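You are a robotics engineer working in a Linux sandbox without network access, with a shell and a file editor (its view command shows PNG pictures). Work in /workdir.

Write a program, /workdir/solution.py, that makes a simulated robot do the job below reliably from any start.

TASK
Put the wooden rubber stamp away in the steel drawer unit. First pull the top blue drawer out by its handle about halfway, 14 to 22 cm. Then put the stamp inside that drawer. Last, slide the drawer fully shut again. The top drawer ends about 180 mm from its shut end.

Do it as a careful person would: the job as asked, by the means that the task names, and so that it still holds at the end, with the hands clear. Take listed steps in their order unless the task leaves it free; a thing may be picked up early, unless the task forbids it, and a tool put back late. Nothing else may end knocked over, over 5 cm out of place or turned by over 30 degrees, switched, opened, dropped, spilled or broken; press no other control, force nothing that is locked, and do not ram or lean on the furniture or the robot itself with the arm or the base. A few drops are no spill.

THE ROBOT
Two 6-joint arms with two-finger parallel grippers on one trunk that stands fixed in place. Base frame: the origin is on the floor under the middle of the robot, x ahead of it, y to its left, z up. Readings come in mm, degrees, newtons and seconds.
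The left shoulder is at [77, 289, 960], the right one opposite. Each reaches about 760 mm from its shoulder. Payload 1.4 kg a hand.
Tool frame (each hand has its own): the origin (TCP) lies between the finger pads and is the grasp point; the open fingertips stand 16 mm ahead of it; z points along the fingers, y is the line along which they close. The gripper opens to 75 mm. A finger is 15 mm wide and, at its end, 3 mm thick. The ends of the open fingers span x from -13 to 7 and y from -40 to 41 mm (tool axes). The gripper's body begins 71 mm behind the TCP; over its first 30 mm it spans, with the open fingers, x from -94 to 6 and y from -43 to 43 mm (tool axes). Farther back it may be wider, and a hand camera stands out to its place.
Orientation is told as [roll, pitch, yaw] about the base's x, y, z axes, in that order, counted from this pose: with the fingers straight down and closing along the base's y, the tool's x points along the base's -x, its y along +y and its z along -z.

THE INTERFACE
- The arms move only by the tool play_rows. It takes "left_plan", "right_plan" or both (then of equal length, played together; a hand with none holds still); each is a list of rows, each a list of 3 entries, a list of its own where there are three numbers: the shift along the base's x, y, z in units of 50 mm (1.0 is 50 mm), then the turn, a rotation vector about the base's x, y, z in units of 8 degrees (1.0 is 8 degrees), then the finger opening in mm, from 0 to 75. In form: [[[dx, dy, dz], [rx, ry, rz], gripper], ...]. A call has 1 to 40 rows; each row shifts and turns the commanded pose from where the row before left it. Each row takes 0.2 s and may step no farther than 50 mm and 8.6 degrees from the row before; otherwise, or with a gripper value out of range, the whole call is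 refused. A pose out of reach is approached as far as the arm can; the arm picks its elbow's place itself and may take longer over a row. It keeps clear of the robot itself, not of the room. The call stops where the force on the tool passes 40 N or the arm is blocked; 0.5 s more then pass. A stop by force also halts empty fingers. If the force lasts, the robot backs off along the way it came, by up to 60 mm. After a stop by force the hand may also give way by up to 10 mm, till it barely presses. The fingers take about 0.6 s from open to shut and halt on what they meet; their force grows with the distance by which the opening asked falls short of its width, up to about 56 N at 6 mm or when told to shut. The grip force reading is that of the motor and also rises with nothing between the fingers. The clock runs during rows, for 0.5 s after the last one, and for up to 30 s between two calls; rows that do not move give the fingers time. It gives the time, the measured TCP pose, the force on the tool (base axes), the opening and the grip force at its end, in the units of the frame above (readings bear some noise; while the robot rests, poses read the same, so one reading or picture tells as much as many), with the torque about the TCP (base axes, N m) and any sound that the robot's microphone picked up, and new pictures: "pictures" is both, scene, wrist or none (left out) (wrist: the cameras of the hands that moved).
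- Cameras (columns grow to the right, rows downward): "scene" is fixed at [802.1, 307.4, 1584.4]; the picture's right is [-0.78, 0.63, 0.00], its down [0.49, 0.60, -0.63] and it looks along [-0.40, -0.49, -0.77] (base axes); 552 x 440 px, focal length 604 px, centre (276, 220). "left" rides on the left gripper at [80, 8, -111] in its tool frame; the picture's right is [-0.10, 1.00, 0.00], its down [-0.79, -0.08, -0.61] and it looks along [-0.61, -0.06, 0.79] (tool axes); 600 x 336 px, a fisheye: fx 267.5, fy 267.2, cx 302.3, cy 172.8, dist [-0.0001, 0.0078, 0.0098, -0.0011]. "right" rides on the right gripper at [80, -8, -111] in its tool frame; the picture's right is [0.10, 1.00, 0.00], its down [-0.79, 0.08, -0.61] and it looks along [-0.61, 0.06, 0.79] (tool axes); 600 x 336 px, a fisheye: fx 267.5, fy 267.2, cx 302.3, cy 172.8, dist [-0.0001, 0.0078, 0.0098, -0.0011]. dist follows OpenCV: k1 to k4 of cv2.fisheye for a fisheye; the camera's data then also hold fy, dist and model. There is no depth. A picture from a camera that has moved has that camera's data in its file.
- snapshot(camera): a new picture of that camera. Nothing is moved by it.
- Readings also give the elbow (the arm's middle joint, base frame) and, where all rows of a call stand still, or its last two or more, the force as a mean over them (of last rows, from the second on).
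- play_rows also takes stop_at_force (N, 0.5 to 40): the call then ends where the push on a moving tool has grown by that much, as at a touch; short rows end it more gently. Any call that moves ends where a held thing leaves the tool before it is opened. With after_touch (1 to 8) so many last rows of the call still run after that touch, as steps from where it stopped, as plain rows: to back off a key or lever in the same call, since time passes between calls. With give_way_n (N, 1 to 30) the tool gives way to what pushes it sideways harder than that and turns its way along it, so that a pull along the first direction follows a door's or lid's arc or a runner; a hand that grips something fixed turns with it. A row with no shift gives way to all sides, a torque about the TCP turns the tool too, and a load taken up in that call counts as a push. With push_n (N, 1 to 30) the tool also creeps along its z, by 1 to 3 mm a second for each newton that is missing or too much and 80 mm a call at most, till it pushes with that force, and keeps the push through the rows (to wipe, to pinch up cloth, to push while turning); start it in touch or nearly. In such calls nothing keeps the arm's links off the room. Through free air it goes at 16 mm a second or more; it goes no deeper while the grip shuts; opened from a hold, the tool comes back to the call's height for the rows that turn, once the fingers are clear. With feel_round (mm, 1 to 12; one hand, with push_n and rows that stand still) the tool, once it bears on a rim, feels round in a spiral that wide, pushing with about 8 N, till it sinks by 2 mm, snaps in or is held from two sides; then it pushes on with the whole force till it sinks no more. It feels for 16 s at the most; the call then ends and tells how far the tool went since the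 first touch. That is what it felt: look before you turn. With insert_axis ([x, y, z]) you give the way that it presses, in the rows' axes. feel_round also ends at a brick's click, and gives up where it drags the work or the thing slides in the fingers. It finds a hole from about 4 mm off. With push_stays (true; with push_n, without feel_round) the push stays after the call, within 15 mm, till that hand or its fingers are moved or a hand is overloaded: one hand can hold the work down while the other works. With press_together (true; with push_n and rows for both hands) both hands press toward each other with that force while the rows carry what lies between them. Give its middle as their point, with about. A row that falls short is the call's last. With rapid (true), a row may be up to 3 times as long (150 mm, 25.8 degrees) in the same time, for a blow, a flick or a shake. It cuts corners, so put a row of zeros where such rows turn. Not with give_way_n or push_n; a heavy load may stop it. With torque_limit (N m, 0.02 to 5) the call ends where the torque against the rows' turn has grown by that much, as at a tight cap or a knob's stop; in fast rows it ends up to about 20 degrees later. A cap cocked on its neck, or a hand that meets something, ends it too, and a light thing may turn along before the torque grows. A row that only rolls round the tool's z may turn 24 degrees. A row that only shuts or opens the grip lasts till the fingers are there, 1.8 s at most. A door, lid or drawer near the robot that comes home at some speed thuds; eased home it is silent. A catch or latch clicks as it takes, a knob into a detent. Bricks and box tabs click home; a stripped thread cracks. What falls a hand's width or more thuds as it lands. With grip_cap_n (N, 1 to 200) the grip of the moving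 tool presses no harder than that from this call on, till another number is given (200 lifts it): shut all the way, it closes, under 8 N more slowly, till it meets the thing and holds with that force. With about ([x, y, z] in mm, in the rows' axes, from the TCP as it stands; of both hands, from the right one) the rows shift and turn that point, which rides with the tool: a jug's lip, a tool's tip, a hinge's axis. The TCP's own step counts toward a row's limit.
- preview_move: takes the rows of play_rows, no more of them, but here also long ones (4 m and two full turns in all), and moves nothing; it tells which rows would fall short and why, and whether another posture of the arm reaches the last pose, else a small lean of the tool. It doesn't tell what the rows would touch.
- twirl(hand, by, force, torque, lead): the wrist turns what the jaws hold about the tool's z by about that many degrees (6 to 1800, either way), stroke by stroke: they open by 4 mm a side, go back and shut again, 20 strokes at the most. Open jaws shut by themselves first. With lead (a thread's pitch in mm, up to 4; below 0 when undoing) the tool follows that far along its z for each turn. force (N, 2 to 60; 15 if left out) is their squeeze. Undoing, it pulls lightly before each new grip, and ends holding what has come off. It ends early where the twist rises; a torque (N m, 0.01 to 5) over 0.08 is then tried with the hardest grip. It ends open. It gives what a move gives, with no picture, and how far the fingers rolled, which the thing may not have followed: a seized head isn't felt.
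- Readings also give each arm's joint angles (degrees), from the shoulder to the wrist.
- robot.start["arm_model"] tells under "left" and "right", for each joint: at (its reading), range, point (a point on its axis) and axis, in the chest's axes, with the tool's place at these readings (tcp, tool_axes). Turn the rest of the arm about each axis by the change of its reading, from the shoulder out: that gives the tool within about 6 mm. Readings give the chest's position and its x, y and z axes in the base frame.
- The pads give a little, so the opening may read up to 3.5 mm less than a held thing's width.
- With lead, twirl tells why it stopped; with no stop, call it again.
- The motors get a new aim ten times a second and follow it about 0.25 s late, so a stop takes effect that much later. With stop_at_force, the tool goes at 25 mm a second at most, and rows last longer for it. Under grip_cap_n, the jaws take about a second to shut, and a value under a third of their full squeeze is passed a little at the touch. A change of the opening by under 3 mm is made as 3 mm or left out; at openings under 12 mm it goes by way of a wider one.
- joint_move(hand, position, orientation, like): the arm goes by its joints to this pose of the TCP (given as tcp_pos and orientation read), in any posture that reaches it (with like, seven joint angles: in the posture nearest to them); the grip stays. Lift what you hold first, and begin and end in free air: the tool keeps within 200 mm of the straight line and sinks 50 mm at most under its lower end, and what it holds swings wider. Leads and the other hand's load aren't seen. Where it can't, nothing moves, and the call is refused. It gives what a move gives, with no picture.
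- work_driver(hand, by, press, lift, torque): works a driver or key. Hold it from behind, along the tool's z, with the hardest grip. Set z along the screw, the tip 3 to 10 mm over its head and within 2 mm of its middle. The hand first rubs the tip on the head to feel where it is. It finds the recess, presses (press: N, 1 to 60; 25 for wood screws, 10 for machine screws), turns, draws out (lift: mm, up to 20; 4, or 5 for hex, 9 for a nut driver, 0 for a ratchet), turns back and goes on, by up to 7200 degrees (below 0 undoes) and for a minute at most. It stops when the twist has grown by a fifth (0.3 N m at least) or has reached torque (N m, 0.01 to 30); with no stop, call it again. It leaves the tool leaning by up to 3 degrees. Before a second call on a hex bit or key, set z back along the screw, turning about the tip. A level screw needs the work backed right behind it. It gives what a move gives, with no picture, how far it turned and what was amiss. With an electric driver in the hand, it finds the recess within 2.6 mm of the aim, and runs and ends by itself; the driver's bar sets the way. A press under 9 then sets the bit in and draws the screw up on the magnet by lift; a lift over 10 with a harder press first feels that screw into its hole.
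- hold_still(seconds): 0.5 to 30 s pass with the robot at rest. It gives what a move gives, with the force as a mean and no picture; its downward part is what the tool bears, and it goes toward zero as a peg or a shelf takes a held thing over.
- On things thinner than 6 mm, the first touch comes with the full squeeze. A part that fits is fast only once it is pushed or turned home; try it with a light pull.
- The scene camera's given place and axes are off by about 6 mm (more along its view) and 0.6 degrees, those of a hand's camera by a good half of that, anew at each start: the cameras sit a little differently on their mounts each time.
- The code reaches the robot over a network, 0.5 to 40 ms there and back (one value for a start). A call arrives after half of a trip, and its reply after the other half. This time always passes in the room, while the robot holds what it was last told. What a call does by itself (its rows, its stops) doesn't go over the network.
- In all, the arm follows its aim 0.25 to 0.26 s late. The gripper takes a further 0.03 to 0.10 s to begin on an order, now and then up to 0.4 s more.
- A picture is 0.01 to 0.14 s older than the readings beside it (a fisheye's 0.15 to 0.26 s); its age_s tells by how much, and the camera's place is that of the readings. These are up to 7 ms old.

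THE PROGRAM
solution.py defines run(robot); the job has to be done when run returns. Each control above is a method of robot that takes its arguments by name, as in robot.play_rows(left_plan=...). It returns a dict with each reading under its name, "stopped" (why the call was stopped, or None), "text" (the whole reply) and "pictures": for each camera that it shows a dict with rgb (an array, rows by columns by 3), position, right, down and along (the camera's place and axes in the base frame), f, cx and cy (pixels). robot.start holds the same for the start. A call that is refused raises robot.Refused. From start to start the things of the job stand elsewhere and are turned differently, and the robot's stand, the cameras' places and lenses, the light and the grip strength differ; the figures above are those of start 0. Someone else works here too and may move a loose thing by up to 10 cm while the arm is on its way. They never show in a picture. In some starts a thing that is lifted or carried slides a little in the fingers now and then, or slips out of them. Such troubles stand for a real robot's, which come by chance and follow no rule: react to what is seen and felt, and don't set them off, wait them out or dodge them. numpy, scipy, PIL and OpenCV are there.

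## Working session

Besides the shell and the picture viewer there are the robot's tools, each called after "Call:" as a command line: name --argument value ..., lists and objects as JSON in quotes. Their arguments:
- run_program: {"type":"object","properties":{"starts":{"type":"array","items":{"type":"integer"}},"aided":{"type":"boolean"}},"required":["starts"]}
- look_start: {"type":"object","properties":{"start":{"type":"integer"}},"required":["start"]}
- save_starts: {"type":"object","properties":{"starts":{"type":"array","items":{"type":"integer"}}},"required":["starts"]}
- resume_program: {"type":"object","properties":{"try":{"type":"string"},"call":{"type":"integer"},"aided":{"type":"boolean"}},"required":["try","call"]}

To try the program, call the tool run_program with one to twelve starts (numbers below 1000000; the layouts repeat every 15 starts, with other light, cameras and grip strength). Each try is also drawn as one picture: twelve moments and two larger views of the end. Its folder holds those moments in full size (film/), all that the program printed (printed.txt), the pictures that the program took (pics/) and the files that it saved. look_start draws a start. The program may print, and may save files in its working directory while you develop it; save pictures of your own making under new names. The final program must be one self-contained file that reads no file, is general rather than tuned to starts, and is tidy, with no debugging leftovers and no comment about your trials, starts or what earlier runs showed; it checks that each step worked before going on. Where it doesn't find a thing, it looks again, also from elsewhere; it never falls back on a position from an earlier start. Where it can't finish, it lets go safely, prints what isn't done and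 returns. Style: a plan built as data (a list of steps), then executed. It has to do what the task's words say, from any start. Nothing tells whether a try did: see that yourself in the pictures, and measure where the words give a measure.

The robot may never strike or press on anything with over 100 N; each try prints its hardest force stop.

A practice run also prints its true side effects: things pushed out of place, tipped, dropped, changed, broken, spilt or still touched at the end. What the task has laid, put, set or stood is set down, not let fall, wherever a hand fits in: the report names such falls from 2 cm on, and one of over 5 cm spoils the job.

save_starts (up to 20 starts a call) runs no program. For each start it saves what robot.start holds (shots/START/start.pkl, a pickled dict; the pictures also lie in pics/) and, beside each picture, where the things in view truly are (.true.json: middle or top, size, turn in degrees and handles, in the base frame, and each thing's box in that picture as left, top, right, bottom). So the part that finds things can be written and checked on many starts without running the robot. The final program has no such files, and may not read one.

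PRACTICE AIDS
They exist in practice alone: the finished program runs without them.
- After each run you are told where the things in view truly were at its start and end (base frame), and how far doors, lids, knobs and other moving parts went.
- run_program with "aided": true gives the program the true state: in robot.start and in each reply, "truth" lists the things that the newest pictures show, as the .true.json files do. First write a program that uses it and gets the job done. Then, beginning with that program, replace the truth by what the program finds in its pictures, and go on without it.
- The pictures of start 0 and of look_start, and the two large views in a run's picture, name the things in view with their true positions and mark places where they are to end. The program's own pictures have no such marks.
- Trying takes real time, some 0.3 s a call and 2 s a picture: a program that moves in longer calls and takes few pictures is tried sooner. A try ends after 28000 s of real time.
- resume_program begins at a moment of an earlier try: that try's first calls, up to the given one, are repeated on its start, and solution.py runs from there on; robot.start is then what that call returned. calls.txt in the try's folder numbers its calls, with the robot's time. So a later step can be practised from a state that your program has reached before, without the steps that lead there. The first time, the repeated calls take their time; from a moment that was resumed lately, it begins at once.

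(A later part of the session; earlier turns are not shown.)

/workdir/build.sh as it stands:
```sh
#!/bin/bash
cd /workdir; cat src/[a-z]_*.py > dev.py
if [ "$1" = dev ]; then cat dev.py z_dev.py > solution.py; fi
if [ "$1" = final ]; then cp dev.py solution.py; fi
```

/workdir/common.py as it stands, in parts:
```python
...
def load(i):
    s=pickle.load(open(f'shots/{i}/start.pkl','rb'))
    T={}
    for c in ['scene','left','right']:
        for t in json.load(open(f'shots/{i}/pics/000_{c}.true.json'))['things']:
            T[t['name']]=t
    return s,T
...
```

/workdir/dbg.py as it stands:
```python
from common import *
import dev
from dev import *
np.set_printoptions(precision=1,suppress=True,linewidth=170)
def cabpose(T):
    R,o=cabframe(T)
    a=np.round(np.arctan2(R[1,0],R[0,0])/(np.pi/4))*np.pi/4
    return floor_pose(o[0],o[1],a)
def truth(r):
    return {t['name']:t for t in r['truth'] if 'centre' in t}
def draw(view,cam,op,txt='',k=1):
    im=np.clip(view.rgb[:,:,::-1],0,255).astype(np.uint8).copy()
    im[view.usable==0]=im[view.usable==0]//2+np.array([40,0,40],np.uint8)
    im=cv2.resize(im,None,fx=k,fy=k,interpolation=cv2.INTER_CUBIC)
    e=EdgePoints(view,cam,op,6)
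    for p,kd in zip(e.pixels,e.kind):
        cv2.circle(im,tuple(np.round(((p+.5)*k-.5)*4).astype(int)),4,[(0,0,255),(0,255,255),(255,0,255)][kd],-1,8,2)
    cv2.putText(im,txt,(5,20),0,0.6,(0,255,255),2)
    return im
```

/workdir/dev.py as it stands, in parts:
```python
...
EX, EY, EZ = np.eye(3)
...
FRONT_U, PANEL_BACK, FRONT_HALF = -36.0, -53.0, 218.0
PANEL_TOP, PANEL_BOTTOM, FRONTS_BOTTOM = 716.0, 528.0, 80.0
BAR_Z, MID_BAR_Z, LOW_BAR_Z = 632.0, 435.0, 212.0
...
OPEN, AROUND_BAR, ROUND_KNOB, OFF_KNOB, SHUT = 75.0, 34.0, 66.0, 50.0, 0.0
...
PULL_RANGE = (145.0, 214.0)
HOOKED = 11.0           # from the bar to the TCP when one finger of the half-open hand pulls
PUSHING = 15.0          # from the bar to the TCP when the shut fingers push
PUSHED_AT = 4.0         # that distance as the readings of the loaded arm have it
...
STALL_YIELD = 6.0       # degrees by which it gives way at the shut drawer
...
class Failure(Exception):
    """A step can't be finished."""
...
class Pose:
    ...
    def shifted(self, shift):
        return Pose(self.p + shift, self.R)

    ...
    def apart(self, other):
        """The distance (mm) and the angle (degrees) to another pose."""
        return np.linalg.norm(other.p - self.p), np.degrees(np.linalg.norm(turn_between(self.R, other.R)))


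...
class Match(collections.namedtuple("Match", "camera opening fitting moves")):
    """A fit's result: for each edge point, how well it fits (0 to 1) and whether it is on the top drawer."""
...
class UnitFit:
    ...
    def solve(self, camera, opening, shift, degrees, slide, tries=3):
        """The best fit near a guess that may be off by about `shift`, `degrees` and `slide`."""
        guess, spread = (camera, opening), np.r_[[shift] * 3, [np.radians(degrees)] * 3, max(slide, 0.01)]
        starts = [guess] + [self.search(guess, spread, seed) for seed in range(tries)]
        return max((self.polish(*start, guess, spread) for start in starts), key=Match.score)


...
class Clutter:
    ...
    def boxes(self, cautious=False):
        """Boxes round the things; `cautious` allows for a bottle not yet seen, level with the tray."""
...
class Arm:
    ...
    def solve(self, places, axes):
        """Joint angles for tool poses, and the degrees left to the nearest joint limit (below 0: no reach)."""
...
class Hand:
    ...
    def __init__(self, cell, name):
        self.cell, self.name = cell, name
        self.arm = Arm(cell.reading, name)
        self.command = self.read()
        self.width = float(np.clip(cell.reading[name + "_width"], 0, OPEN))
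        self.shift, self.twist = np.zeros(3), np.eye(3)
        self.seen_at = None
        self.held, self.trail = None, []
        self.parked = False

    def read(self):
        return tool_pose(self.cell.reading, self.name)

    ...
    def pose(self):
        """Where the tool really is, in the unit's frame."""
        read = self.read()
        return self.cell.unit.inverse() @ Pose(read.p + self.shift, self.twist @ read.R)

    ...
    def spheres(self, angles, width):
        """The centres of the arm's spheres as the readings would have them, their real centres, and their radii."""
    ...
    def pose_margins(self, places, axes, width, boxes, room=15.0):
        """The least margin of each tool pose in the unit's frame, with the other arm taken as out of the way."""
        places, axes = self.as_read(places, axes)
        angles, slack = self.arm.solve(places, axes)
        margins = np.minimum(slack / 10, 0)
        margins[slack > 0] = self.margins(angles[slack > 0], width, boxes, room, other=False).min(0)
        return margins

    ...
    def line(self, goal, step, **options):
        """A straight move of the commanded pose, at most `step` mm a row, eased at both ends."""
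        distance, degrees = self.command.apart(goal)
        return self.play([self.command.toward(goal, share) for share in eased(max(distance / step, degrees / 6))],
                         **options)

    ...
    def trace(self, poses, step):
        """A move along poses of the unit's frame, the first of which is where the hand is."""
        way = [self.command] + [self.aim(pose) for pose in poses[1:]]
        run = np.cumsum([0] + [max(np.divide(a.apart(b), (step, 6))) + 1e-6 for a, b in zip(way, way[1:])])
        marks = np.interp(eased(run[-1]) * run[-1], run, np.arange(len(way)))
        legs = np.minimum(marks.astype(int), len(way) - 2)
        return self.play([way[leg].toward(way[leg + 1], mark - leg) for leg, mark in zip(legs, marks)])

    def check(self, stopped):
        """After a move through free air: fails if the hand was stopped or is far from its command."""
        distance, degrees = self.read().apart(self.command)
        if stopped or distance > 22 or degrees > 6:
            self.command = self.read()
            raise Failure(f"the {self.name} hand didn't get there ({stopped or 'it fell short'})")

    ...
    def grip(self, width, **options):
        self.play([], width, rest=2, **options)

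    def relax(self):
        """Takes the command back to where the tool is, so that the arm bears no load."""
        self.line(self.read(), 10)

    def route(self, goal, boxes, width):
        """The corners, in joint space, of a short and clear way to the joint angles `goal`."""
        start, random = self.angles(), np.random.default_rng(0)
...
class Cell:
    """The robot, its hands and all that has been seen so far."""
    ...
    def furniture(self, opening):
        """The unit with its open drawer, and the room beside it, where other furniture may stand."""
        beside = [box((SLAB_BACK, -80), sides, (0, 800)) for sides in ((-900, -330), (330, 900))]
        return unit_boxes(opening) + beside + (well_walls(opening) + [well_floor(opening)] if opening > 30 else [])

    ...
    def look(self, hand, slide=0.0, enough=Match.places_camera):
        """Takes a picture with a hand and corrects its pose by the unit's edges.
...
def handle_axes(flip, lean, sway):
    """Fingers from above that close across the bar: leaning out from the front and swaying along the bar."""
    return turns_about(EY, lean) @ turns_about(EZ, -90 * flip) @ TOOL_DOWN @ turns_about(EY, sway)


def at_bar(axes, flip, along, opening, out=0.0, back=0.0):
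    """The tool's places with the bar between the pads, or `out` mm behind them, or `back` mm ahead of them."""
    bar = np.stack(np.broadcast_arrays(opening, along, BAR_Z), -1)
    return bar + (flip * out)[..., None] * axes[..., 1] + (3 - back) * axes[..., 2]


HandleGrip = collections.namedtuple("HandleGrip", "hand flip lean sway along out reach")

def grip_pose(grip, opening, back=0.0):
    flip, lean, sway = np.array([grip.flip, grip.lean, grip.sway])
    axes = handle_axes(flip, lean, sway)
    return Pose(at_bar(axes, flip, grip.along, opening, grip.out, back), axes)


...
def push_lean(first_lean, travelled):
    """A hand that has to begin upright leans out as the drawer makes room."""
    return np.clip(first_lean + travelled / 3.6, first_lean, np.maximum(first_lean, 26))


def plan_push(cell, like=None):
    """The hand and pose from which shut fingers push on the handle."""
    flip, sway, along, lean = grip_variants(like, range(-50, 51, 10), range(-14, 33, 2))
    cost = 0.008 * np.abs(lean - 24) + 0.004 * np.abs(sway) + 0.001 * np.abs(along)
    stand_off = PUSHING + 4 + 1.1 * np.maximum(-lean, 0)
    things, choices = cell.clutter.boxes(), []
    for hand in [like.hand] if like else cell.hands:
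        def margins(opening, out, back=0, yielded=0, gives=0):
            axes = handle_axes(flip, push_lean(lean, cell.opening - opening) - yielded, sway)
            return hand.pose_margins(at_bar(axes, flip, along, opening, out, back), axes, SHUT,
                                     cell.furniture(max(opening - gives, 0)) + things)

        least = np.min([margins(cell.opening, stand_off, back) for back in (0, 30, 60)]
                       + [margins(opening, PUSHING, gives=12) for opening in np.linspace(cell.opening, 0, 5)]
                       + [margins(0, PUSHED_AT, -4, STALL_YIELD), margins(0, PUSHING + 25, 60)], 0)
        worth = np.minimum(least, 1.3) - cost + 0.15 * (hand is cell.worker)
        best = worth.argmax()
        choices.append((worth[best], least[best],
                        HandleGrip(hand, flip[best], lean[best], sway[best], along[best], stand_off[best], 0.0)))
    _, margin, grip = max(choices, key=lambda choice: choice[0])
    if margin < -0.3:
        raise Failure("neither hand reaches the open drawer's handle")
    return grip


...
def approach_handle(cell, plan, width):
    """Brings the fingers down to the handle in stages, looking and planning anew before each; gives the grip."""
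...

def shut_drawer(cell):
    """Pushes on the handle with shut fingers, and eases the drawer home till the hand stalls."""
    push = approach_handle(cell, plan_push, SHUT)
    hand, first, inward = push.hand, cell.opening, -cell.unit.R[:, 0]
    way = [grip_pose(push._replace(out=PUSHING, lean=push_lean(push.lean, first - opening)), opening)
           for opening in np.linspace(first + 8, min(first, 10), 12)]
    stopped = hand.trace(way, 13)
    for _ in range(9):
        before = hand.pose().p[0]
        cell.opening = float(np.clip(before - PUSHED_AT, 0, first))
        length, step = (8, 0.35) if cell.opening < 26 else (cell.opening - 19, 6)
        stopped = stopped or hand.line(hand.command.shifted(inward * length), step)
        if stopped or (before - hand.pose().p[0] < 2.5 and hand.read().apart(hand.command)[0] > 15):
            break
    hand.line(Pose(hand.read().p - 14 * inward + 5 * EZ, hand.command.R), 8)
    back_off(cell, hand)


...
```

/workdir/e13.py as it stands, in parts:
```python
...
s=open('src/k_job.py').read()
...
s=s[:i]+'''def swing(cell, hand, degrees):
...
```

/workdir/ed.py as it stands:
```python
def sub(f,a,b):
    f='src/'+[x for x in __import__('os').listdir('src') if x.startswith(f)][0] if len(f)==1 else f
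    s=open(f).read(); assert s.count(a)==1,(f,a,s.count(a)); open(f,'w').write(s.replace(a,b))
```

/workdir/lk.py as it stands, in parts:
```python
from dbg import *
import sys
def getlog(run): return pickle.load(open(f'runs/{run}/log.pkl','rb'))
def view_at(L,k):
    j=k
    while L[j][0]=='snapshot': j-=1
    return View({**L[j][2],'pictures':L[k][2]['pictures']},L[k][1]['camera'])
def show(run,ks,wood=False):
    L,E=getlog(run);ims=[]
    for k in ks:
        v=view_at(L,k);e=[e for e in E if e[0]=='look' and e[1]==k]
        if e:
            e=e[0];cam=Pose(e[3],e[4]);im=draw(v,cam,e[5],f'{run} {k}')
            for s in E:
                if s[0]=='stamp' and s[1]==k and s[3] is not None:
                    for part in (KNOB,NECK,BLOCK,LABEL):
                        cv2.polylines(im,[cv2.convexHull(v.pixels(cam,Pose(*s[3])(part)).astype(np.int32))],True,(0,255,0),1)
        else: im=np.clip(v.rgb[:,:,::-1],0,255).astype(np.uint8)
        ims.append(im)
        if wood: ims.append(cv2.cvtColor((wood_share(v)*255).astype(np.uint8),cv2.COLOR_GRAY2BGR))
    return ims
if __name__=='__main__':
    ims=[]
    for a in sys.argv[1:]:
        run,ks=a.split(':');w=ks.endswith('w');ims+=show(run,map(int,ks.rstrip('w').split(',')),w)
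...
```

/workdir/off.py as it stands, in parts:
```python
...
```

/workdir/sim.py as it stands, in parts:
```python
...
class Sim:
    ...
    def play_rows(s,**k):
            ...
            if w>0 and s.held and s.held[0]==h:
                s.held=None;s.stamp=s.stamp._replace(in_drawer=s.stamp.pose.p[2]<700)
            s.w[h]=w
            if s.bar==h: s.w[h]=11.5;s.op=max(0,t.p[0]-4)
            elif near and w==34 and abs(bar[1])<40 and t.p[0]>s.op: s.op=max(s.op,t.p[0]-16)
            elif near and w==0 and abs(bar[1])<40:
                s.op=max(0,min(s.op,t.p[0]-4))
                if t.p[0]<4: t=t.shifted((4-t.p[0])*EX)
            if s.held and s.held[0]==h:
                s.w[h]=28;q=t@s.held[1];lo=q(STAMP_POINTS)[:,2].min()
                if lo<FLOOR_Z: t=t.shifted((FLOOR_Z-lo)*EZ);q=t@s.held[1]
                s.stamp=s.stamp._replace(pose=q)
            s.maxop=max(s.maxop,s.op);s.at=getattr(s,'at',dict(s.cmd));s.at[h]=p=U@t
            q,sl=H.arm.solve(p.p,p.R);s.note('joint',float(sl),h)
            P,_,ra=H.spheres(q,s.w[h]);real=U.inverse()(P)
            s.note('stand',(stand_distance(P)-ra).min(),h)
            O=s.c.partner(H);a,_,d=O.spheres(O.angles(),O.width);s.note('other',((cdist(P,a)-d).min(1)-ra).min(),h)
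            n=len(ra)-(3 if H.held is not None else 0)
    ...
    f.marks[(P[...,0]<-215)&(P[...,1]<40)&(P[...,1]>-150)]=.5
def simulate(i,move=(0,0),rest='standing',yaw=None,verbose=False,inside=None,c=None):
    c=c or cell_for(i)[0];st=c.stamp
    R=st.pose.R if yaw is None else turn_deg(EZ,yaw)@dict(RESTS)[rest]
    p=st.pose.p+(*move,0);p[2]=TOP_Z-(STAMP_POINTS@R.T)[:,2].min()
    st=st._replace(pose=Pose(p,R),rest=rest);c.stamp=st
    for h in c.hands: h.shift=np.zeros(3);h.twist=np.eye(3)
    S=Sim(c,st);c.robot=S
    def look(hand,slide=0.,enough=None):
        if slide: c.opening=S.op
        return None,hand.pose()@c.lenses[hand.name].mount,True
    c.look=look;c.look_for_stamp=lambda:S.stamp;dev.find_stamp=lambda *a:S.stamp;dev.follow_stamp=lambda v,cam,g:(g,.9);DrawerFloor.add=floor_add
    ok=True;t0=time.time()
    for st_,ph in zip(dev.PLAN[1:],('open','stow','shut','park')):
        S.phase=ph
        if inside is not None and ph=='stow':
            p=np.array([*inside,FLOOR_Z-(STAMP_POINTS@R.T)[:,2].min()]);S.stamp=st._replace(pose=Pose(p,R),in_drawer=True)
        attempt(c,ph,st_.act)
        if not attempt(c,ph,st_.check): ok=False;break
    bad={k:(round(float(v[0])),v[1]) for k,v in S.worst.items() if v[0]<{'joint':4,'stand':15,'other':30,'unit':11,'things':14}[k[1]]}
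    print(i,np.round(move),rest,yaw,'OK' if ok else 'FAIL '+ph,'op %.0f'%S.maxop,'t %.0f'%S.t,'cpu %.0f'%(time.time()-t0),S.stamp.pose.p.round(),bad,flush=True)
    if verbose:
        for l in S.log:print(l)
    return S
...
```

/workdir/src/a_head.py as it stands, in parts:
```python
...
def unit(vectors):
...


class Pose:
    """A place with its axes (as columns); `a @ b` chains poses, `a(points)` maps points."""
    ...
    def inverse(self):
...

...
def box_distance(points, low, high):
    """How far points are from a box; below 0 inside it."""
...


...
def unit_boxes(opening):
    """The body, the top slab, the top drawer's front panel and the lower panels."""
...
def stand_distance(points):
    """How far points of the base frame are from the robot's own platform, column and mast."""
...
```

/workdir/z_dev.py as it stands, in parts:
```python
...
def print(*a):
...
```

View /workdir/runs/024_start410016/film.png

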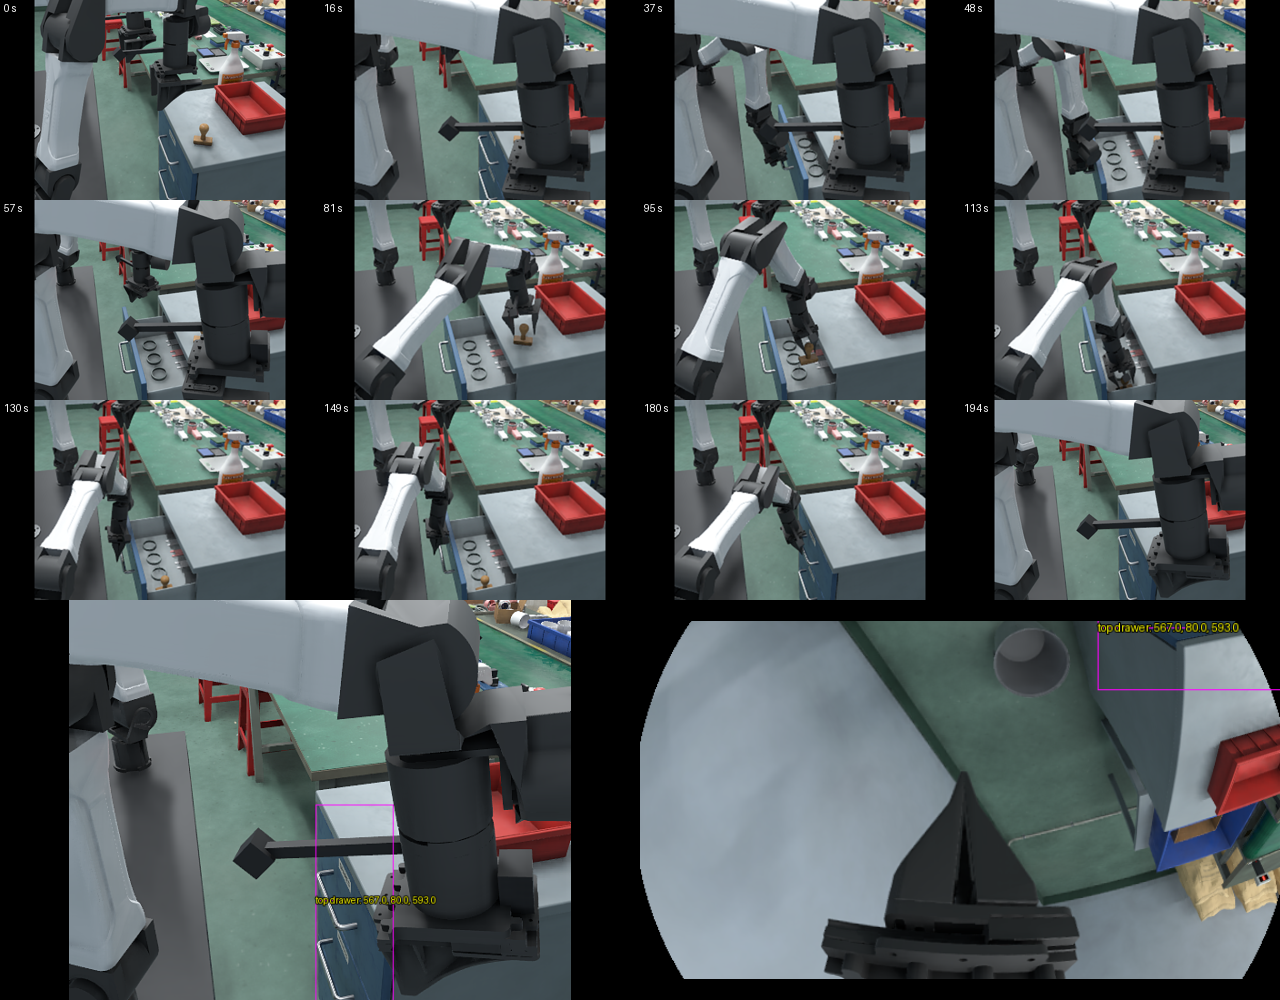

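```bash
cd /workdir && cat > q36.py <<'E'
from lk import *
L,E=getlog('024_start410016')
for k in (80,85): print(k,[l for l in L[k][2]['text'].split('\n') if not l.startswith(('left','chest'))])
class FR:
    def __init__(s,st): s.start=st
c=Cell(FR(L[0][2]));c.unit=cabpose(load(6)[1]);h=c.hands[1]
for kl,k in ((79,80),(84,83),(95,97)):
    e=[e for e in E if e[0]=='look' and e[1]==kl][0]
    v=view_at(L,kl);real=c.unit@Pose(e[3],e[4])@v.mount.inverse();h.shift,h.twist=real.p-v.tool.p,real.R@v.tool.R.T
    c.reading=L[k][2];p=h.read();q,sl=h.arm.solve(p.p,p.R);P,Q,ra=h.spheres(q,0)
    D=box_distance(c.unit.inverse()(Q),*unit_boxes(160.7)[2])-ra;S=np.minimum(stand_distance(P),stand_distance(Q))-ra
    print(k,h.pose().p.round(1),'panel',D.min().round(1),D.argmin(),'stand',S.min().round(1),S.argmin(),(stand_distance(Q)-ra).min().round(1),np.degrees(q).round(1))
E
OMP_NUM_THREADS=1 python q36.py; grep -h -E "leant|thud" runs/024*/trace.txt | cut -c1-260; grep -h -m1 plan_push runs/02[24]*/trace.txt; python lk.py 024_start410016:76,79,84,95
```

```text
80 ['clock: 129.8', 'right_tcp_pos: [196.3, 69.9, 656.8]', 'right_orientation: [12.1, 6.2, 93.6]', 'right_force: [1.0, -0.9, 14.3]', 'right_torque: [0.18, -0.57, 0.0]', 'right_width: 0.0', 'right_grip_force: 43.7', 'right_joint angles: [68.9, 73.7, 0.0, 65.9, 51.1, 81.6, -24.8]', 'right_elbow: [158.0, -44.8, 1034.1]', "right joints allow a turn about the tool's z of: [150.0, -10.0]"]
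85 ['clock: 139.1', 'right_tcp_pos: [326.3, -13.6, 836.8]', 'right_orientation: [9.5, -3.2, 82.8]', 'right_force: [5.1, 6.8, -1.6]', 'right_torque: [-0.04, -0.04, -0.05]', 'right_width: 0.0', 'right_grip_force: 44.1', 'right_joint angles: [46.8, 42.7, 0.0, 78.9, 61.5, 80.4, -36.5]', 'right_elbow: [196.1, -155.0, 1154.0]', "right joints allow a turn about the tool's z of: [160.0, -80.0]"]
80 [182.7  28.1 661.2] panel 7.9 49 stand 24.5 11 24.5 [ 68.9  73.7  65.9  51.1   8.4 -24.8]
83 [182.2  28.5 662.8] panel 8.1 49 stand 25.8 21 25.8 [ 68.9  73.   66.8  50.5   8.4 -24.9]
97 [191.2  -0.6 633.4] panel 11.8 46 stand 10.1 11 10.1 [ 69.2  73.4  70.5  37.3  13.8 -23.7]
77 r t135.9 at [ 10.7  30.2 617.5] lag [22.4 -4.8 -5.2] 4.3d F [ 8.3 -1.3  5.3] w 0.0 op None  ['heard: thud']
80 r t143.1 at [  3.9 -36.1 617.7] lag [22.9 -1.1 -5. ] 2.8d F [ 4.1 -5.1 -1.5] w 0.0 op None  ['heard: thud']
78 r t132.5 at [ 15.8 -36.9 616.3] lag [27.3 -0.9 -6.6] 2.9d F [ 6.1 -3.7 -0.6] w 0.0 op None  ['heard: thud']
  plan_push ['left', 1.0, 6.0, 0.0, -35.0, 19.0, 0.0] 0.3s
  plan_push ['right', 1.0, 12.0, -20.0, 0.0, 19.0, 0.0] 0.3s
  plan_push ['left', -1.0, -10.0, -10.0, 0.0, 30.0, 0.0] 0.2s
  plan_push ['right', 1.0, 4.0, 0.0, 0.0, 19.0, 0.0] 0.2s
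  plan_push ['right', 1.0, 2.0, 0.0, 0.0, 19.0, 0.0] 0.2s
  plan_push ['right', 1.0, -10.0, 10.0, 35.0, 30.0, 0.0] 0.2s
  plan_push ['right', 1.0, -10.0, 0.0, 0.0, 30.0, 0.0] 0.2s
  plan_push ['left', -1.0, -6.0, 0.0, 0.0, 25.6, 0.0] 0.2s
  plan_push ['left', -1.0, -6.0, 0.0, 0.0, 25.6, 0.0] 0.2s
  plan_push ['left', -1.0, -6.0, 0.0, -35.0, 25.6, 0.0] 0.2s
  plan_push ['right', 1.0, 6.0, 0.0, -35.0, 19.0, 0.0] 0.4s
  plan_push ['right', 1.0, -6.0, 10.0, 35.0, 25.6, 0.0] 0.3s
  plan_push ['right', 1.0, -8.0, 0.0, 0.0, 27.8, 0.0] 0.3s
  plan_push ['right', 1.0, 2.0, 10.0, 0.0, 19.0, 0.0] 0.2s
  plan_push ['right', 1.0, 2.0, 0.0, 0.0, 19.0, 0.0] 0.3s
  plan_push ['right', -1.0, 24.0, 0.0, 35.0, 19.0, 0.0] 0.4s
  plan_push ['right', 1.0, 24.0, 0.0, -35.0, 19.0, 0.0] 0.3s
  plan_push ['right', 1.0, 12.0, -20.0, -35.0, 19.0, 0.0] 0.3s
  plan_push ['right', 1.0, 24.0, -20.0, -35.0, 19.0, 0.0] 0.3s
  plan_push ['left', -1.0, 4.0, -20.0, -35.0, 19.0, 0.0] 0.3s
  plan_push ['right', 1.0, 6.0, 0.0, -35.0, 19.0, 0.0] 0.3s
  plan_push ['right', 1.0, 22.0, -20.0, -35.0, 19.0, 0.0] 0.3s
```

View /workdir/t.png

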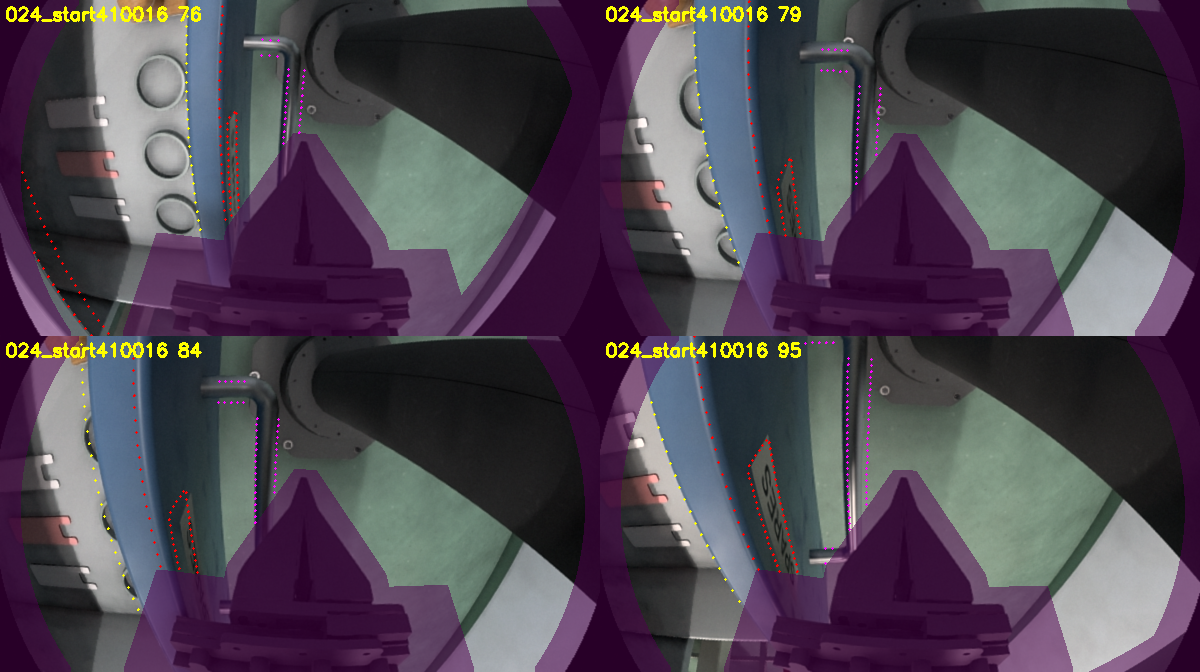

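```bash
cd /workdir && for r in 024_start450002 024_start500018 024_start510014 024_start480007 024_start470005; do echo $r; sed -n '/plan_push/,$p' runs/$r/trace.txt | cut -c1-170 | tail -n +8 | head -16; done
```

```text
024_start450002
  plan_push ['right', -1.0, 24.0, 0.0, 35.0, 19.0, 0.0] 0.0s
70 r t116.4 at [207.9  33.3 655.4] lag [ 0.1 -0.5  3.1] 0.2d F [1.1 0.4 2.7] w 0.0 op None  
71 r t117.1 at [207.9  33.3 655.4] lag [ 0.1 -0.5  3.1] 0.2d F [0.5 0.5 2.6] w 0.0 op None  
  LOOK 72 True n116 s0.73 m0.70 op 179.9 true None shift [ 4.5  1.7 16.8] twist [ 1.2  2.5 -0.8] 0.8s
  plan_push ['right', -1.0, 24.0, 0.0, 35.0, 19.0, 0.0] 0.0s
73 r t119.5 at [195.6  34.4 619.8] lag [-0.5 -0.   1.9] 0.2d F [1.1 0.5 3.2] w 0.0 op None  
74 r t123.3 at [ 40.9  30.2 617.5] lag [18.7 -4.8 -5.2] 3.9d F [ 7.4 -0.6  3.9] w 0.0 op None  
75 r t124.8 at [ 24.1  30.1 617.6] lag [19.8 -4.9 -5.1] 4.1d F [ 7.4 -0.9  4.4] w 0.0 op None  
76 r t130.3 at [ 16.4  30.3 617.5] lag [20.1 -4.7 -5.2] 3.9d F [ 6.3 -0.2  4.1] w 0.0 op None  
77 r t135.9 at [ 10.7  30.2 617.5] lag [22.4 -4.8 -5.2] 4.3d F [ 8.3 -1.3  5.3] w 0.0 op None  ['heard: thud']
78 r t141.4 at [ 11.5  30.1 616.7] lag [31.2 -4.9 -6. ] 5.8d F [11.5 -0.3  5.7] w 0.0 op None  
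79 r t143.5 at [ 32.9  27.1 614.7] lag [ 7.4 -3.  -7. ] 1.3d F [-2.4  1.7 -4.1] w 0.0 op None  
80 r t145.3 at [ 58.3  25.8 659.3] lag [ 2.5 -1.6 -5.1] 0.4d F [-4.2  0.6 -6. ] w 0.0 op None  
81 r t146.0 at [ 59.2  25.5 659.2] lag [ 3.5 -1.9 -5.2] 0.5d F [-1.7  0.1 -2.4] w 0.0 op None  
  LOOK 82 True n187 s0.78 m0.77 op 0.7 true None shift [ 5.6 -1.5 14.6] twist [ 0.5  2.8 -0.8] 1.4s
  route 0.0s
024_start500018
70 r t115.7 at [206.6 -33.1 695.6] lag [-0.1 -1.8  4.3] 0.7d F [-0.7 -0.4  0.6] w 0.0 op None  
  LOOK 71 True n84 s0.68 m0.64 op 180.2 true None shift [-4.5 -4.1 -4.9] twist [ 1.5  2.8 -2.2] 1.0s
  plan_push ['right', 1.0, 6.0, 0.0, -35.0, 19.0, 0.0] 0.0s
72 r t118.2 at [203.1 -32.9 661.8] lag [2.  1.6 4.5] 0.3d F [-1.3  5.8  2.3] w 0.0 op None  
73 r t118.9 at [203.  -32.9 661.8] lag [1.9 1.5 4.5] 0.3d F [-1.5  6.   2.4] w 0.0 op None  
  LOOK 74 True n82 s0.69 m0.68 op 180.2 true None shift [-4.4 -1.5 -6.9] twist [ 0.7  3.1 -1.6] 0.9s
  plan_push ['right', 1.0, 6.0, 0.0, -35.0, 19.0, 0.0] 0.0s
75 r t121.3 at [199.3 -36.8 627.5] lag [ 1.4 -1.   5.1] 0.3d F [0.1 2.9 2.5] w 0.0 op None  
76 r t125.0 at [ 40.2 -36.2 618.5] lag [18.1 -1.2 -4.2] 2.9d F [ 3.9 -5.4 -2.2] w 0.0 op None  
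77 r t126.6 at [ 23.  -36.4 618. ] lag [18.  -1.4 -4.7] 2.8d F [ 4.8 -4.7 -2. ] w 0.0 op None  
78 r t132.1 at [ 17.3 -36.3 617.7] lag [20.4 -1.3 -5. ] 2.9d F [ 4.  -5.1 -1.4] w 0.0 op None  
79 r t137.6 at [ 10.7 -36.3 617.8] lag [21.7 -1.3 -4.9] 2.7d F [ 4.5 -3.6 -1.7] w 0.0 op None  
80 r t143.1 at [  3.9 -36.1 617.7] lag [22.9 -1.1 -5. ] 2.8d F [ 4.1 -5.1 -1.5] w 0.0 op None  ['heard: thud']
81 r t148.6 at [  3.4 -36.1 617.6] lag [30.4 -1.1 -5.1] 3.2d F [ 7.6 -2.6 -0.9] w 0.0 op None  
82 r t150.8 at [ 22.7 -36.7 624.2] lag [ 5.3 -0.6  1.6] 0.7d F [-1.3  4.7  1.7] w 0.0 op None  
83 r t152.5 at [ 47.1 -32.6 659.4] lag [ 4.1  3.7 -7.4] 0.8d F [ 0.8 -9.1 -5.1] w 0.0 op None  
024_start510014
71 r t113.2 at [219.  -23.3 651.2] lag [ 6.1 -3.8  5.8] 1.0d F [ 0.1 -0.8  1.5] w 0.0 op None  
  LOOK 72 True n93 s0.74 m0.74 op 186.2 true None shift [18.1 -6.  -1.5] twist [-1.   1.2  2.7] 0.7s
  plan_push ['right', 1.0, 22.0, -20.0, -35.0, 19.0, 0.0] 0.0s
73 r t115.4 at [206.7 -43.4 626.2] lag [ 3.2 -1.1  4.5] 0.3d F [-1.8  4.2  3.4] w 0.0 op None  
74 r t116.1 at [202.3 -36.1 620. ] lag [ 4.1 -1.7  0.7] 0.4d F [-2.9  8.9  5.5] w 0.0 op None  
75 r t119.9 at [ 40.7 -36.8 617. ] lag [18.4 -0.8 -5.9] 2.3d F [ 4.5 -4.1 -1.7] w 0.0 op None  
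76 r t121.4 at [ 24.3 -37.  616.6] lag [19.7 -1.  -6.3] 2.4d F [ 4.  -3.5 -2.6] w 0.0 op None  
77 r t126.9 at [ 18.9 -37.1 616.3] lag [22.4 -1.  -6.6] 2.6d F [ 4.4 -3.  -1.6] w 0.0 op None  
78 r t132.5 at [ 15.8 -36.9 616.3] lag [27.3 -0.9 -6.6] 2.9d F [ 6.1 -3.7 -0.6] w 0.0 op None  ['heard: thud']
79 r t138.0 at [ 15.6 -36.8 616. ] lag [35.  -0.8 -6.9] 4.0d F [ 6.9 -3.1 -0.6] w 0.0 op None  
80 r t140.3 at [ 33.1 -38.3 622.5] lag [ 3.5 -1.4  1.5] 0.2d F [-1.   3.7  2.2] w 0.0 op None  
81 r t142.1 at [ 56.3 -18.4 656.4] lag [ 3.1  2.9 -7.8] 0.8d F [ 0.4 -5.2 -5.3] w 0.0 op None  
82 r t142.8 at [ 56.3 -18.4 656.5] lag [ 3.1  2.9 -7.7] 0.8d F [-0.2 -3.6 -3.1] w 0.0 op None  
  LOOK 83 True n136 s0.82 m0.77 op 0.2 true None shift [10.  -5.9  2.5] twist [-1.5  0.9  2.9] 1.7s
  route 1.9s
84 r t152.0 at [-189.2  364.2 1019.1] lag [ 2.4 -2.  -2.2] 0.3d F [-4.7 -0.9  3.9] w 0.0 op None  
024_start480007
69 r t113.5 at [214.4 -24.4 651.3] lag [ 4.7 -1.2  3.6] 0.5d F [-1.7  5.7  3.2] w 0.0 op None  
  LOOK 70 True n90 s0.72 m0.72 op 182.4 true None shift [7.7 5.6 3. ] twist [-0.4 -0.5 -1.3] 0.6s
  plan_push ['right', 1.0, 24.0, -20.0, -35.0, 19.0, 0.0] 0.0s
71 r t115.7 at [199.2 -40.6 625.5] lag [ 1.2 -0.1  4.1] 0.5d F [-2.6  7.3  4.3] w 0.0 op None  
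72 r t116.5 at [198.4 -39.4 623.7] lag [ 2.3 -3.8  6.2] 1.1d F [-3.8 11.4  5.6] w 0.0 op None  
73 r t117.2 at [198.  -37.1 623. ] lag [ 2.1 -3.2  5.7] 0.8d F [-3.   6.4  3.1] w 0.0 op None  
74 r t121.0 at [ 40.1 -35.6 615.1] lag [17.9  0.4 -7.8] 2.5d F [ 4.1 -0.7  0. ] w 0.0 op None  
75 r t122.5 at [ 25.  -35.8 615. ] lag [19.9  0.2 -7.9] 2.6d F [ 4.1 -0.1 -1.2] w 0.0 op None  
76 r t128.1 at [ 18.4 -35.6 615. ] lag [21.3  0.4 -7.9] 2.7d F [ 4.2 -3.7 -2.3] w 0.0 op None  
77 r t133.7 at [ 12.6 -35.6 614.8] lag [23.4  0.5 -8.1] 2.9d F [ 5.5 -2.2 -2.4] w 0.0 op None  
78 r t139.2 at [ 12.3 -35.4 614.5] lag [31.1  0.6 -8.4] 3.6d F [ 6.5 -0.7 -0.6] w 0.0 op None  
79 r t141.4 at [ 29.6 -36.3 618.7] lag [ 3.3 -0.9 -0.8] 0.7d F [-1.3  2.3  1.7] w 0.0 op None  
80 r t143.1 at [ 54.3 -16.7 654.5] lag [ 3.4  1.2 -8.9] 0.8d F [ 0.9 -4.6 -3.3] w 0.0 op None  
81 r t143.9 at [ 54.4 -16.6 654.4] lag [ 3.5  1.3 -9. ] 0.8d F [ 0.7 -4.4 -2.8] w 0.0 op None  
  LOOK 82 True n153 s0.83 m0.80 op -0.0 true None shift [4.3 5.9 5.6] twist [-0.8 -1.4 -1.2] 1.7s
  route 2.0s
024_start470005
68 r t111.7 at [207.8 -25.  658.7] lag [ 2.4 -2.3  5.5] 1.1d F [-1.2  4.1  1.6] w 0.0 op None  
  LOOK 69 True n63 s0.63 m0.61 op 181.3 true None shift [-17.   12.9  -1.8] twist [1.  4.7 0.7] 0.7s
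  plan_push ['right', 1.0, 12.0, -20.0, -35.0, 19.0, 0.0] 0.0s
70 r t113.9 at [199.9 -39.3 625.3] lag [ 1.2 -1.2  4.9] 0.7d F [-3.  7.  3.] w 0.0 op None  
71 r t114.6 at [199.7 -38.8 625.4] lag [ 1.7 -3.7  4.9] 1.2d F [ 1.  -1.6  0. ] w 0.0 op None  
72 r t118.4 at [ 38.8 -35.7 619.6] lag [16.5  0.4 -3.3] 2.2d F [ 5.5 -3.9 -1.5] w 0.0 op None  
73 r t119.9 at [ 25.1 -35.4 619.4] lag [18.6  0.7 -3.5] 2.5d F [ 4.4 -3.2 -2. ] w 0.0 op None  
74 r t125.4 at [ 17.9 -35.3 619.2] lag [19.4  0.7 -3.7] 2.4d F [ 4.2 -0.5 -1.5] w 0.0 op None  
75 r t130.9 at [ 11.6 -35.4 619.3] lag [21.2  0.7 -3.6] 2.3d F [ 4.8 -4.6 -1.3] w 0.0 op None  
76 r t136.4 at [  4.2 -35.5 619.3] lag [21.7  0.5 -3.6] 2.4d F [ 4.9 -4.6 -1.9] w 0.0 op None  
77 r t141.9 at [ -0.8 -35.4 619. ] lag [24.7  0.7 -3.9] 2.7d F [ 4.8 -1.6 -0.7] w 0.0 op None  
78 r t147.5 at [ -1.2 -35.4 618.6] lag [32.3  0.7 -4.3] 3.3d F [ 6.8 -1.8  0.2] w 0.0 op None  
79 r t149.6 at [ 16.3 -32.3 622. ] lag [ 3.6  3.1 -1.6] 0.4d F [-0.   3.6  1.5] w 0.0 op None  
80 r t151.3 at [ 39.5 -13.4 658.7] lag [ 2.   1.3 -7.2] 0.6d F [ 0.5 -5.4 -3.3] w 0.0 op None  
81 r t152.0 at [ 39.5 -13.3 658.7] lag [ 2.   1.5 -7.2] 0.6d F [ 0.3 -4.  -2.5] w 0.0 op None  
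  LOOK 82 True n132 s0.79 m0.77 op 0.0 true None shift [-13.9  11.7   1.5] twist [1.9 3.1 0.3] 1.4s
```

```bash
cd /workdir && cp -r src src_before_rim && python - <<'E'
from ed import sub
sub('h','''            self.command = self.read()
            raise Failure(f"the {self.name} hand didn't''','''            raise Failure(f"the {self.name} hand didn't''')
sub('h','''        self.line(self.read(), 10)
''','''        self.line(self.read(), 10)
        if self.read().apart(self.command)[0] > 20:
            self.command = self.read()      # the tool came along: it was the count of the rows that was off
''')
sub('a','''HOOKED = 11.0 ''','''HANDLE = (0.0, BAR_Z)                   # u and z of the shut drawer's handle
RIM = (FRONT_U + 10, PANEL_TOP - 5)     # and of a line just before its front panel's upper edge
NUDGE = 110.0           # the hand's way when it pushes at the rim
HOOKED = 11.0 ''')
sub('j','''def at_bar(axes, flip, along, opening, out=0.0, back=0.0):''','''def at_bar(axes, flip, along, opening, out=0.0, back=0.0, bar=HANDLE):''')
sub('j','''    bar = np.stack(np.broadcast_arrays(opening, along, BAR_Z), -1)
    return bar + (flip''','''    spots = np.stack(np.broadcast_arrays(opening + bar[0], along, bar[1]), -1)
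    return spots + (flip''')
sub('j','''"hand flip lean sway along out reach")''','''"hand flip lean sway along out reach bar", defaults=[HANDLE])''')
sub('j','''opening, grip.out, back), axes)''','''opening, grip.out, back, grip.bar), axes)''')
sub('j','''    """The hand and pose from which shut fingers push on the handle."""''','''    """The hand and pose from which shut fingers push on the handle, or on the rim if the handle leaves no room."""''')
sub('j','''    things, choices = cell.clutter.boxes(), []
    for hand in [like.hand] if like else cell.hands:
        def margins(opening, out, back=0, yielded=0, gives=0):
            axes = handle_axes(flip, push_lean(lean, cell.opening - opening) - yielded, sway)
            return hand.pose_margins(at_bar(axes, flip, along, opening, out, back), axes, SHUT,
                                     cell.furniture(max(opening - gives, 0)) + things)

        least = np.min([margins(cell.opening, stand_off, back) for back in (0, 30, 60)]
                       + [margins(opening, PUSHING, gives=12) for opening in np.linspace(cell.opening, 0, 5)]
                       + [margins(0, PUSHED_AT, -4, STALL_YIELD), margins(0, PUSHING + 25, 60)], 0)
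        worth = np.minimum(least, 1.3) - cost + 0.15 * (hand is cell.worker)
        best = worth.argmax()
        choices.append((worth[best], least[best],
                        HandleGrip(hand, flip[best], lean[best], sway[best], along[best], stand_off[best], 0.0)))
''','''    things, choices = cell.clutter.boxes(), []
    bars = [HANDLE, RIM] if cell.opening > NUDGE + 25 else [HANDLE]
    for hand, bar in [(like.hand, like.bar)] if like else itertools.product(cell.hands, bars):
        def margins(opening, out, back=0, yielded=0, gives=0):
            axes = handle_axes(flip, push_lean(lean, cell.opening - opening) - yielded, sway)
            return hand.pose_margins(at_bar(axes, flip, along, opening, out, back, bar), axes, SHUT,
                                     cell.furniture(max(opening - gives, 0)) + things)

        reach = cell.opening - NUDGE if bar == RIM else 0.0
        least = np.min([margins(cell.opening, stand_off, back) for back in (0, 30, 60)]
                       + [margins(opening, PUSHING, gives=12) for opening in np.linspace(cell.opening, reach, 5)]
                       + [margins(reach, PUSHED_AT, -4, STALL_YIELD, reach), margins(reach, PUSHING + 25, 60)], 0)
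        worth = np.minimum(least, 1.3) - cost + 0.15 * (hand is cell.worker) - 0.4 * (bar == RIM)
        best = worth.argmax()
        choices.append((worth[best], least[best],
                        HandleGrip(hand, flip[best], lean[best], sway[best], along[best], stand_off[best], reach, bar)))
''')
sub('k','''def shut_drawer(cell):
    """Pushes on the handle with shut fingers, and eases the drawer home till the hand stalls."""
    push = approach_handle(cell, plan_push, SHUT)
    hand, first, inward = push.hand, cell.opening, -cell.unit.R[:, 0]
    way = [grip_pose(push._replace(out=PUSHING, lean=push_lean(push.lean, first - opening)), opening)
           for opening in np.linspace(first + 8, min(first, 10), 12)]
    stopped = hand.trace(way, 13)
''','''def push_drawer(cell, push, last):
    """Leads the shut fingers inward till their command is at the opening `last`; gives why they stopped, or None."""
    way = [grip_pose(push._replace(out=PUSHING, lean=push_lean(push.lean, cell.opening - opening)), opening)
           for opening in np.linspace(cell.opening + 8, last, 12)]
    return push.hand.trace(way, 13)


def nudge_drawer(cell, push):
    """Pushes the drawer part way in by its rim, which makes room at the handle."""
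    hand, first = push.hand, cell.opening
    push_drawer(cell, push, push.reach)
    cell.opening = min(hand.pose().p[0] - FRONT_U, first)
    hand.line(Pose(hand.read().p + 18 * cell.unit.R[:, 0], hand.command.R), 8)
    hand.line(hand.command.shifted(45 * EZ), 16)
    cell.look(hand, 8.0, Match.measures_opening)
    if cell.opening > first - 20:
        raise Failure("the drawer doesn't go in")


def shut_drawer(cell):
    """Pushes on the handle with shut fingers, and eases the drawer home till the hand stalls."""
    push = approach_handle(cell, plan_push, SHUT)
    while push.bar == RIM:
        nudge_drawer(cell, push)
        push = approach_handle(cell, plan_push, SHUT)
    hand, first, inward = push.hand, cell.opening, -cell.unit.R[:, 0]
    stopped = push_drawer(cell, push, min(first, 10))
''')
s=open('sim.py').read()
s=s.replace("""            if s.held and s.held[0]==h:
                s.w[h]=28""","""            elif w==0 and 690<t.p[2]<728 and s.op-60<t.p[0]<s.op-36: s.op=t.p[0]+36
            if s.held and s.held[0]==h:
                s.w[h]=28""")
s=s.replace("def simulate(","""_pp=dev.plan_push
def pp(c,like=None):
    g=_pp(c,like)
    if like is None and SHOW: print('   push',g.hand.name,*[np.round(x,0) for x in g[1:]])
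    return g
SHOW=__name__=='__main__';dev.plan_push=pp
def simulate(""")
open('sim.py','w').write(s)
E
./build.sh dev; awk 'length>120' dev.py; OMP_NUM_THREADS=1 python sim.py 0 1 2 3 4 5 6 7 8 9 10 11 12 13 14 2>&1 | cut -c1-260
```

```text
   push right 1.0 8.0 0.0 -35.0 19.0 0.0 [  0. 632.]
0 [0 0] standing None OK op 179 t 109 cpu 7 [ 43. 130. 607.] {}
   push right 1.0 4.0 10.0 0.0 19.0 0.0 [  0. 632.]
1 [0 0] standing None OK op 180 t 108 cpu 9 [ 44. 120. 607.] {('open', 'unit'): (8, (2, 29, [191.0, -0.0, 628.0])), ('shut', 'unit'): (6, (2, 49, [186.0, 1.0, 627.0]))}
   push left -1.0 14.0 -20.0 0.0 19.0 0.0 [  0. 632.]
2 [0 0] standing None OK op 179 t 106 cpu 7 [ 43. 130. 607.] {('shut', 'stand'): (15, 'left')}
   push right 1.0 6.0 0.0 -35.0 19.0 0.0 [  0. 632.]
3 [0 0] standing None OK op 179 t 106 cpu 5 [ 43. 130. 607.] {('shut', 'unit'): (10, (2, 45, [185.0, -35.0, 627.0]))}
   push right 1.0 24.0 0.0 -35.0 19.0 0.0 [  0. 632.]
4 [0 0] standing None OK op 179 t 102 cpu 4 [  43. -130.  607.] {}
   push left 1.0 6.0 0.0 -35.0 19.0 0.0 [  0. 632.]
5 [0 0] standing None OK op 179 t 111 cpu 3 [ 43. 130. 607.] {('shut', 'unit'): (10, (2, 49, [185.0, -35.0, 627.0]))}
   push right 1.0 2.0 0.0 0.0 19.0 50.0 [-26. 711.]
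   push right 1.0 18.0 0.0 0.0 19.0 0.0 [  0. 632.]
6 [0 0] standing None OK op 160 t 120 cpu 8 [ 34. 140. 607.] {('open', 'unit'): (2, (2, 37, [171.0, 4.0, 655.0])), ('shut', 'unit'): (-9, (2, 44, [114.0, 0.0, 705.0]))}
   push right 1.0 24.0 -20.0 -35.0 19.0 0.0 [  0. 632.]
7 [0 0] standing None OK op 179 t 106 cpu 7 [ 43. 130. 607.] {}
   push right 1.0 8.0 0.0 -35.0 19.0 0.0 [  0. 632.]
8 [0 0] standing None OK op 179 t 111 cpu 6 [ 43. 130. 607.] {}
   push right 1.0 16.0 -20.0 0.0 19.0 0.0 [  0. 632.]
9 [0 0] standing None OK op 179 t 109 cpu 9 [ 43. 130. 607.] {}
   push right 1.0 10.0 -20.0 -35.0 19.0 0.0 [  0. 632.]
10 [0 0] standing None OK op 179 t 107 cpu 8 [ 43. 130. 607.] {('shut', 'stand'): (11, 'right')}
   push right 1.0 24.0 0.0 -35.0 19.0 0.0 [  0. 632.]
11 [0 0] standing None OK op 179 t 101 cpu 6 [ 43. -70. 607.] {}
   push left -1.0 6.0 -20.0 -35.0 19.0 0.0 [  0. 632.]
12 [0 0] standing None OK op 179 t 114 cpu 4 [ 27. 130. 607.] {('open', 'unit'): (9, (2, 42, [-2.0, 1.0, 630.0])), ('shut', 'unit'): (10, (2, 33, [185.0, -34.0, 627.0]))}
   push right 1.0 4.0 0.0 0.0 19.0 0.0 [  0. 632.]
13 [0 0] standing None OK op 180 t 104 cpu 7 [ 28. 120. 607.] {('open', 'unit'): (9, (2, 42, [191.0, 0.0, 628.0])), ('shut', 'unit'): (8, (2, 49, [185.0, 0.0, 627.0]))}
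   push right 1.0 24.0 -20.0 -35.0 19.0 0.0 [  0. 632.]
14 [0 0] standing None OK op 179 t 107 cpu 7 [ 59. 120. 607.] {}
```

```bash
cd /workdir && sed 's/^    _, margin, grip = max(choices, key=lambda choice: choice\[0\])\n    if margin < -0.3/X/' dev.py > /dev/null; python - <<'E'
s=open('/workdir/dev.py').read()
s=s.replace("""    if margin < -0.3:
        raise Failure("neither hand reaches the open""","""    if not like: print('     ',[(c[2].hand.name[0],'R' if c[2].bar==RIM else 'H',round(float(c[0]),2),round(float(c[1]),2)) for c in choices])
    if margin < -0.3:
        raise Failure("neither hand reaches the open""")
open('/workdir/dev.py','w').write(s)
E
OMP_NUM_THREADS=1 python sim.py 0 1 2 3 5 6 8 9 10 12 13 2>&1 | cut -c1-160 | grep -v "   push"; ./build.sh
```

```text
      [('l', 'H', 1.17, 1.34), ('l', 'R', 0.76, 1.31), ('r', 'H', 1.29, 1.51), ('r', 'R', 0.91, 1.31)]
0 [0 0] standing None OK op 179 t 109 cpu 7 [ 43. 130. 607.] {}
      [('l', 'H', 0.84, 1.08), ('l', 'R', 0.77, 1.27), ('r', 'H', 1.03, 1.08), ('r', 'R', 0.92, 1.27)]
1 [0 0] standing None OK op 180 t 108 cpu 9 [ 44. 120. 607.] {('open', 'unit'): (8, (2, 29, [191.0, -0.0, 628.0])), ('shut', 'unit'): (6, (2, 49, [186.0, 1.0, 6
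      [('l', 'H', 1.29, 1.45), ('l', 'R', 0.88, 1.3), ('r', 'H', 1.24, 1.29), ('r', 'R', 0.77, 1.25)]
2 [0 0] standing None OK op 179 t 106 cpu 7 [ 43. 130. 607.] {('shut', 'stand'): (15, 'left')}
      [('l', 'H', 1.17, 1.32), ('l', 'R', 0.74, 1.32), ('r', 'H', 1.27, 1.33), ('r', 'R', 0.89, 1.32)]
3 [0 0] standing None OK op 179 t 106 cpu 6 [ 43. 130. 607.] {('shut', 'unit'): (10, (2, 45, [185.0, -35.0, 627.0]))}
      [('l', 'H', 1.12, 1.33), ('l', 'R', 0.74, 1.32), ('r', 'H', 0.94, 1.1), ('r', 'R', 0.68, 1.35)]
5 [0 0] standing None OK op 179 t 111 cpu 4 [ 43. 130. 607.] {('shut', 'unit'): (10, (2, 49, [185.0, -35.0, 627.0]))}
      [('l', 'H', 0.36, 0.64), ('l', 'R', 0.72, 1.33), ('r', 'H', 0.49, 0.58), ('r', 'R', 0.87, 1.32)]
      [('l', 'H', 1.25, 1.55), ('r', 'H', 1.4, 1.55)]
6 [0 0] standing None OK op 160 t 120 cpu 8 [ 34. 140. 607.] {('open', 'unit'): (2, (2, 37, [171.0, 4.0, 655.0])), ('shut', 'unit'): (-9, (2, 44, [114.0, 0.0, 7
      [('l', 'H', 1.17, 1.3), ('l', 'R', 0.74, 1.32), ('r', 'H', 1.29, 1.33), ('r', 'R', 0.89, 1.32)]
8 [0 0] standing None OK op 179 t 111 cpu 5 [ 43. 130. 607.] {}
      [('l', 'H', 1.26, 1.3), ('l', 'R', 0.77, 1.25), ('r', 'H', 1.31, 1.34), ('r', 'R', 0.83, 1.31)]
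9 [0 0] standing None OK op 179 t 109 cpu 8 [ 43. 130. 607.] {}
      [('l', 'H', 1.11, 1.3), ('l', 'R', 0.74, 1.25), ('r', 'H', 1.13, 1.21), ('r', 'R', 0.86, 1.33)]
10 [0 0] standing None OK op 179 t 107 cpu 7 [ 43. 130. 607.] {('shut', 'stand'): (11, 'right')}
      [('l', 'H', 0.92, 1.18), ('l', 'R', 0.69, 1.28), ('r', 'H', 0.7, 0.82), ('r', 'R', 0.82, 1.32)]
12 [0 0] standing None OK op 179 t 114 cpu 4 [ 27. 130. 607.] {('open', 'unit'): (9, (2, 42, [-2.0, 1.0, 630.0])), ('shut', 'unit'): (10, (2, 33, [185.0, -34.0,
      [('l', 'H', 0.99, 1.15), ('l', 'R', 0.77, 1.25), ('r', 'H', 1.12, 1.13), ('r', 'R', 0.92, 1.25)]
13 [0 0] standing None OK op 180 t 104 cpu 6 [ 28. 120. 607.] {('open', 'unit'): (9, (2, 42, [191.0, 0.0, 628.0])), ('shut', 'unit'): (8, (2, 49, [185.0, 0.0, 6
```

```bash
cd /workdir && python - <<'E'
from ed import sub
sub('j','- 0.4 * (bar == RIM)','- 0.35 * (bar == RIM)')
print([x%15 for x in (410016,520011,530016,540006,550011,560016)])
E
./build.sh dev
```

```text
[6, 6, 6, 6, 6, 6]
```

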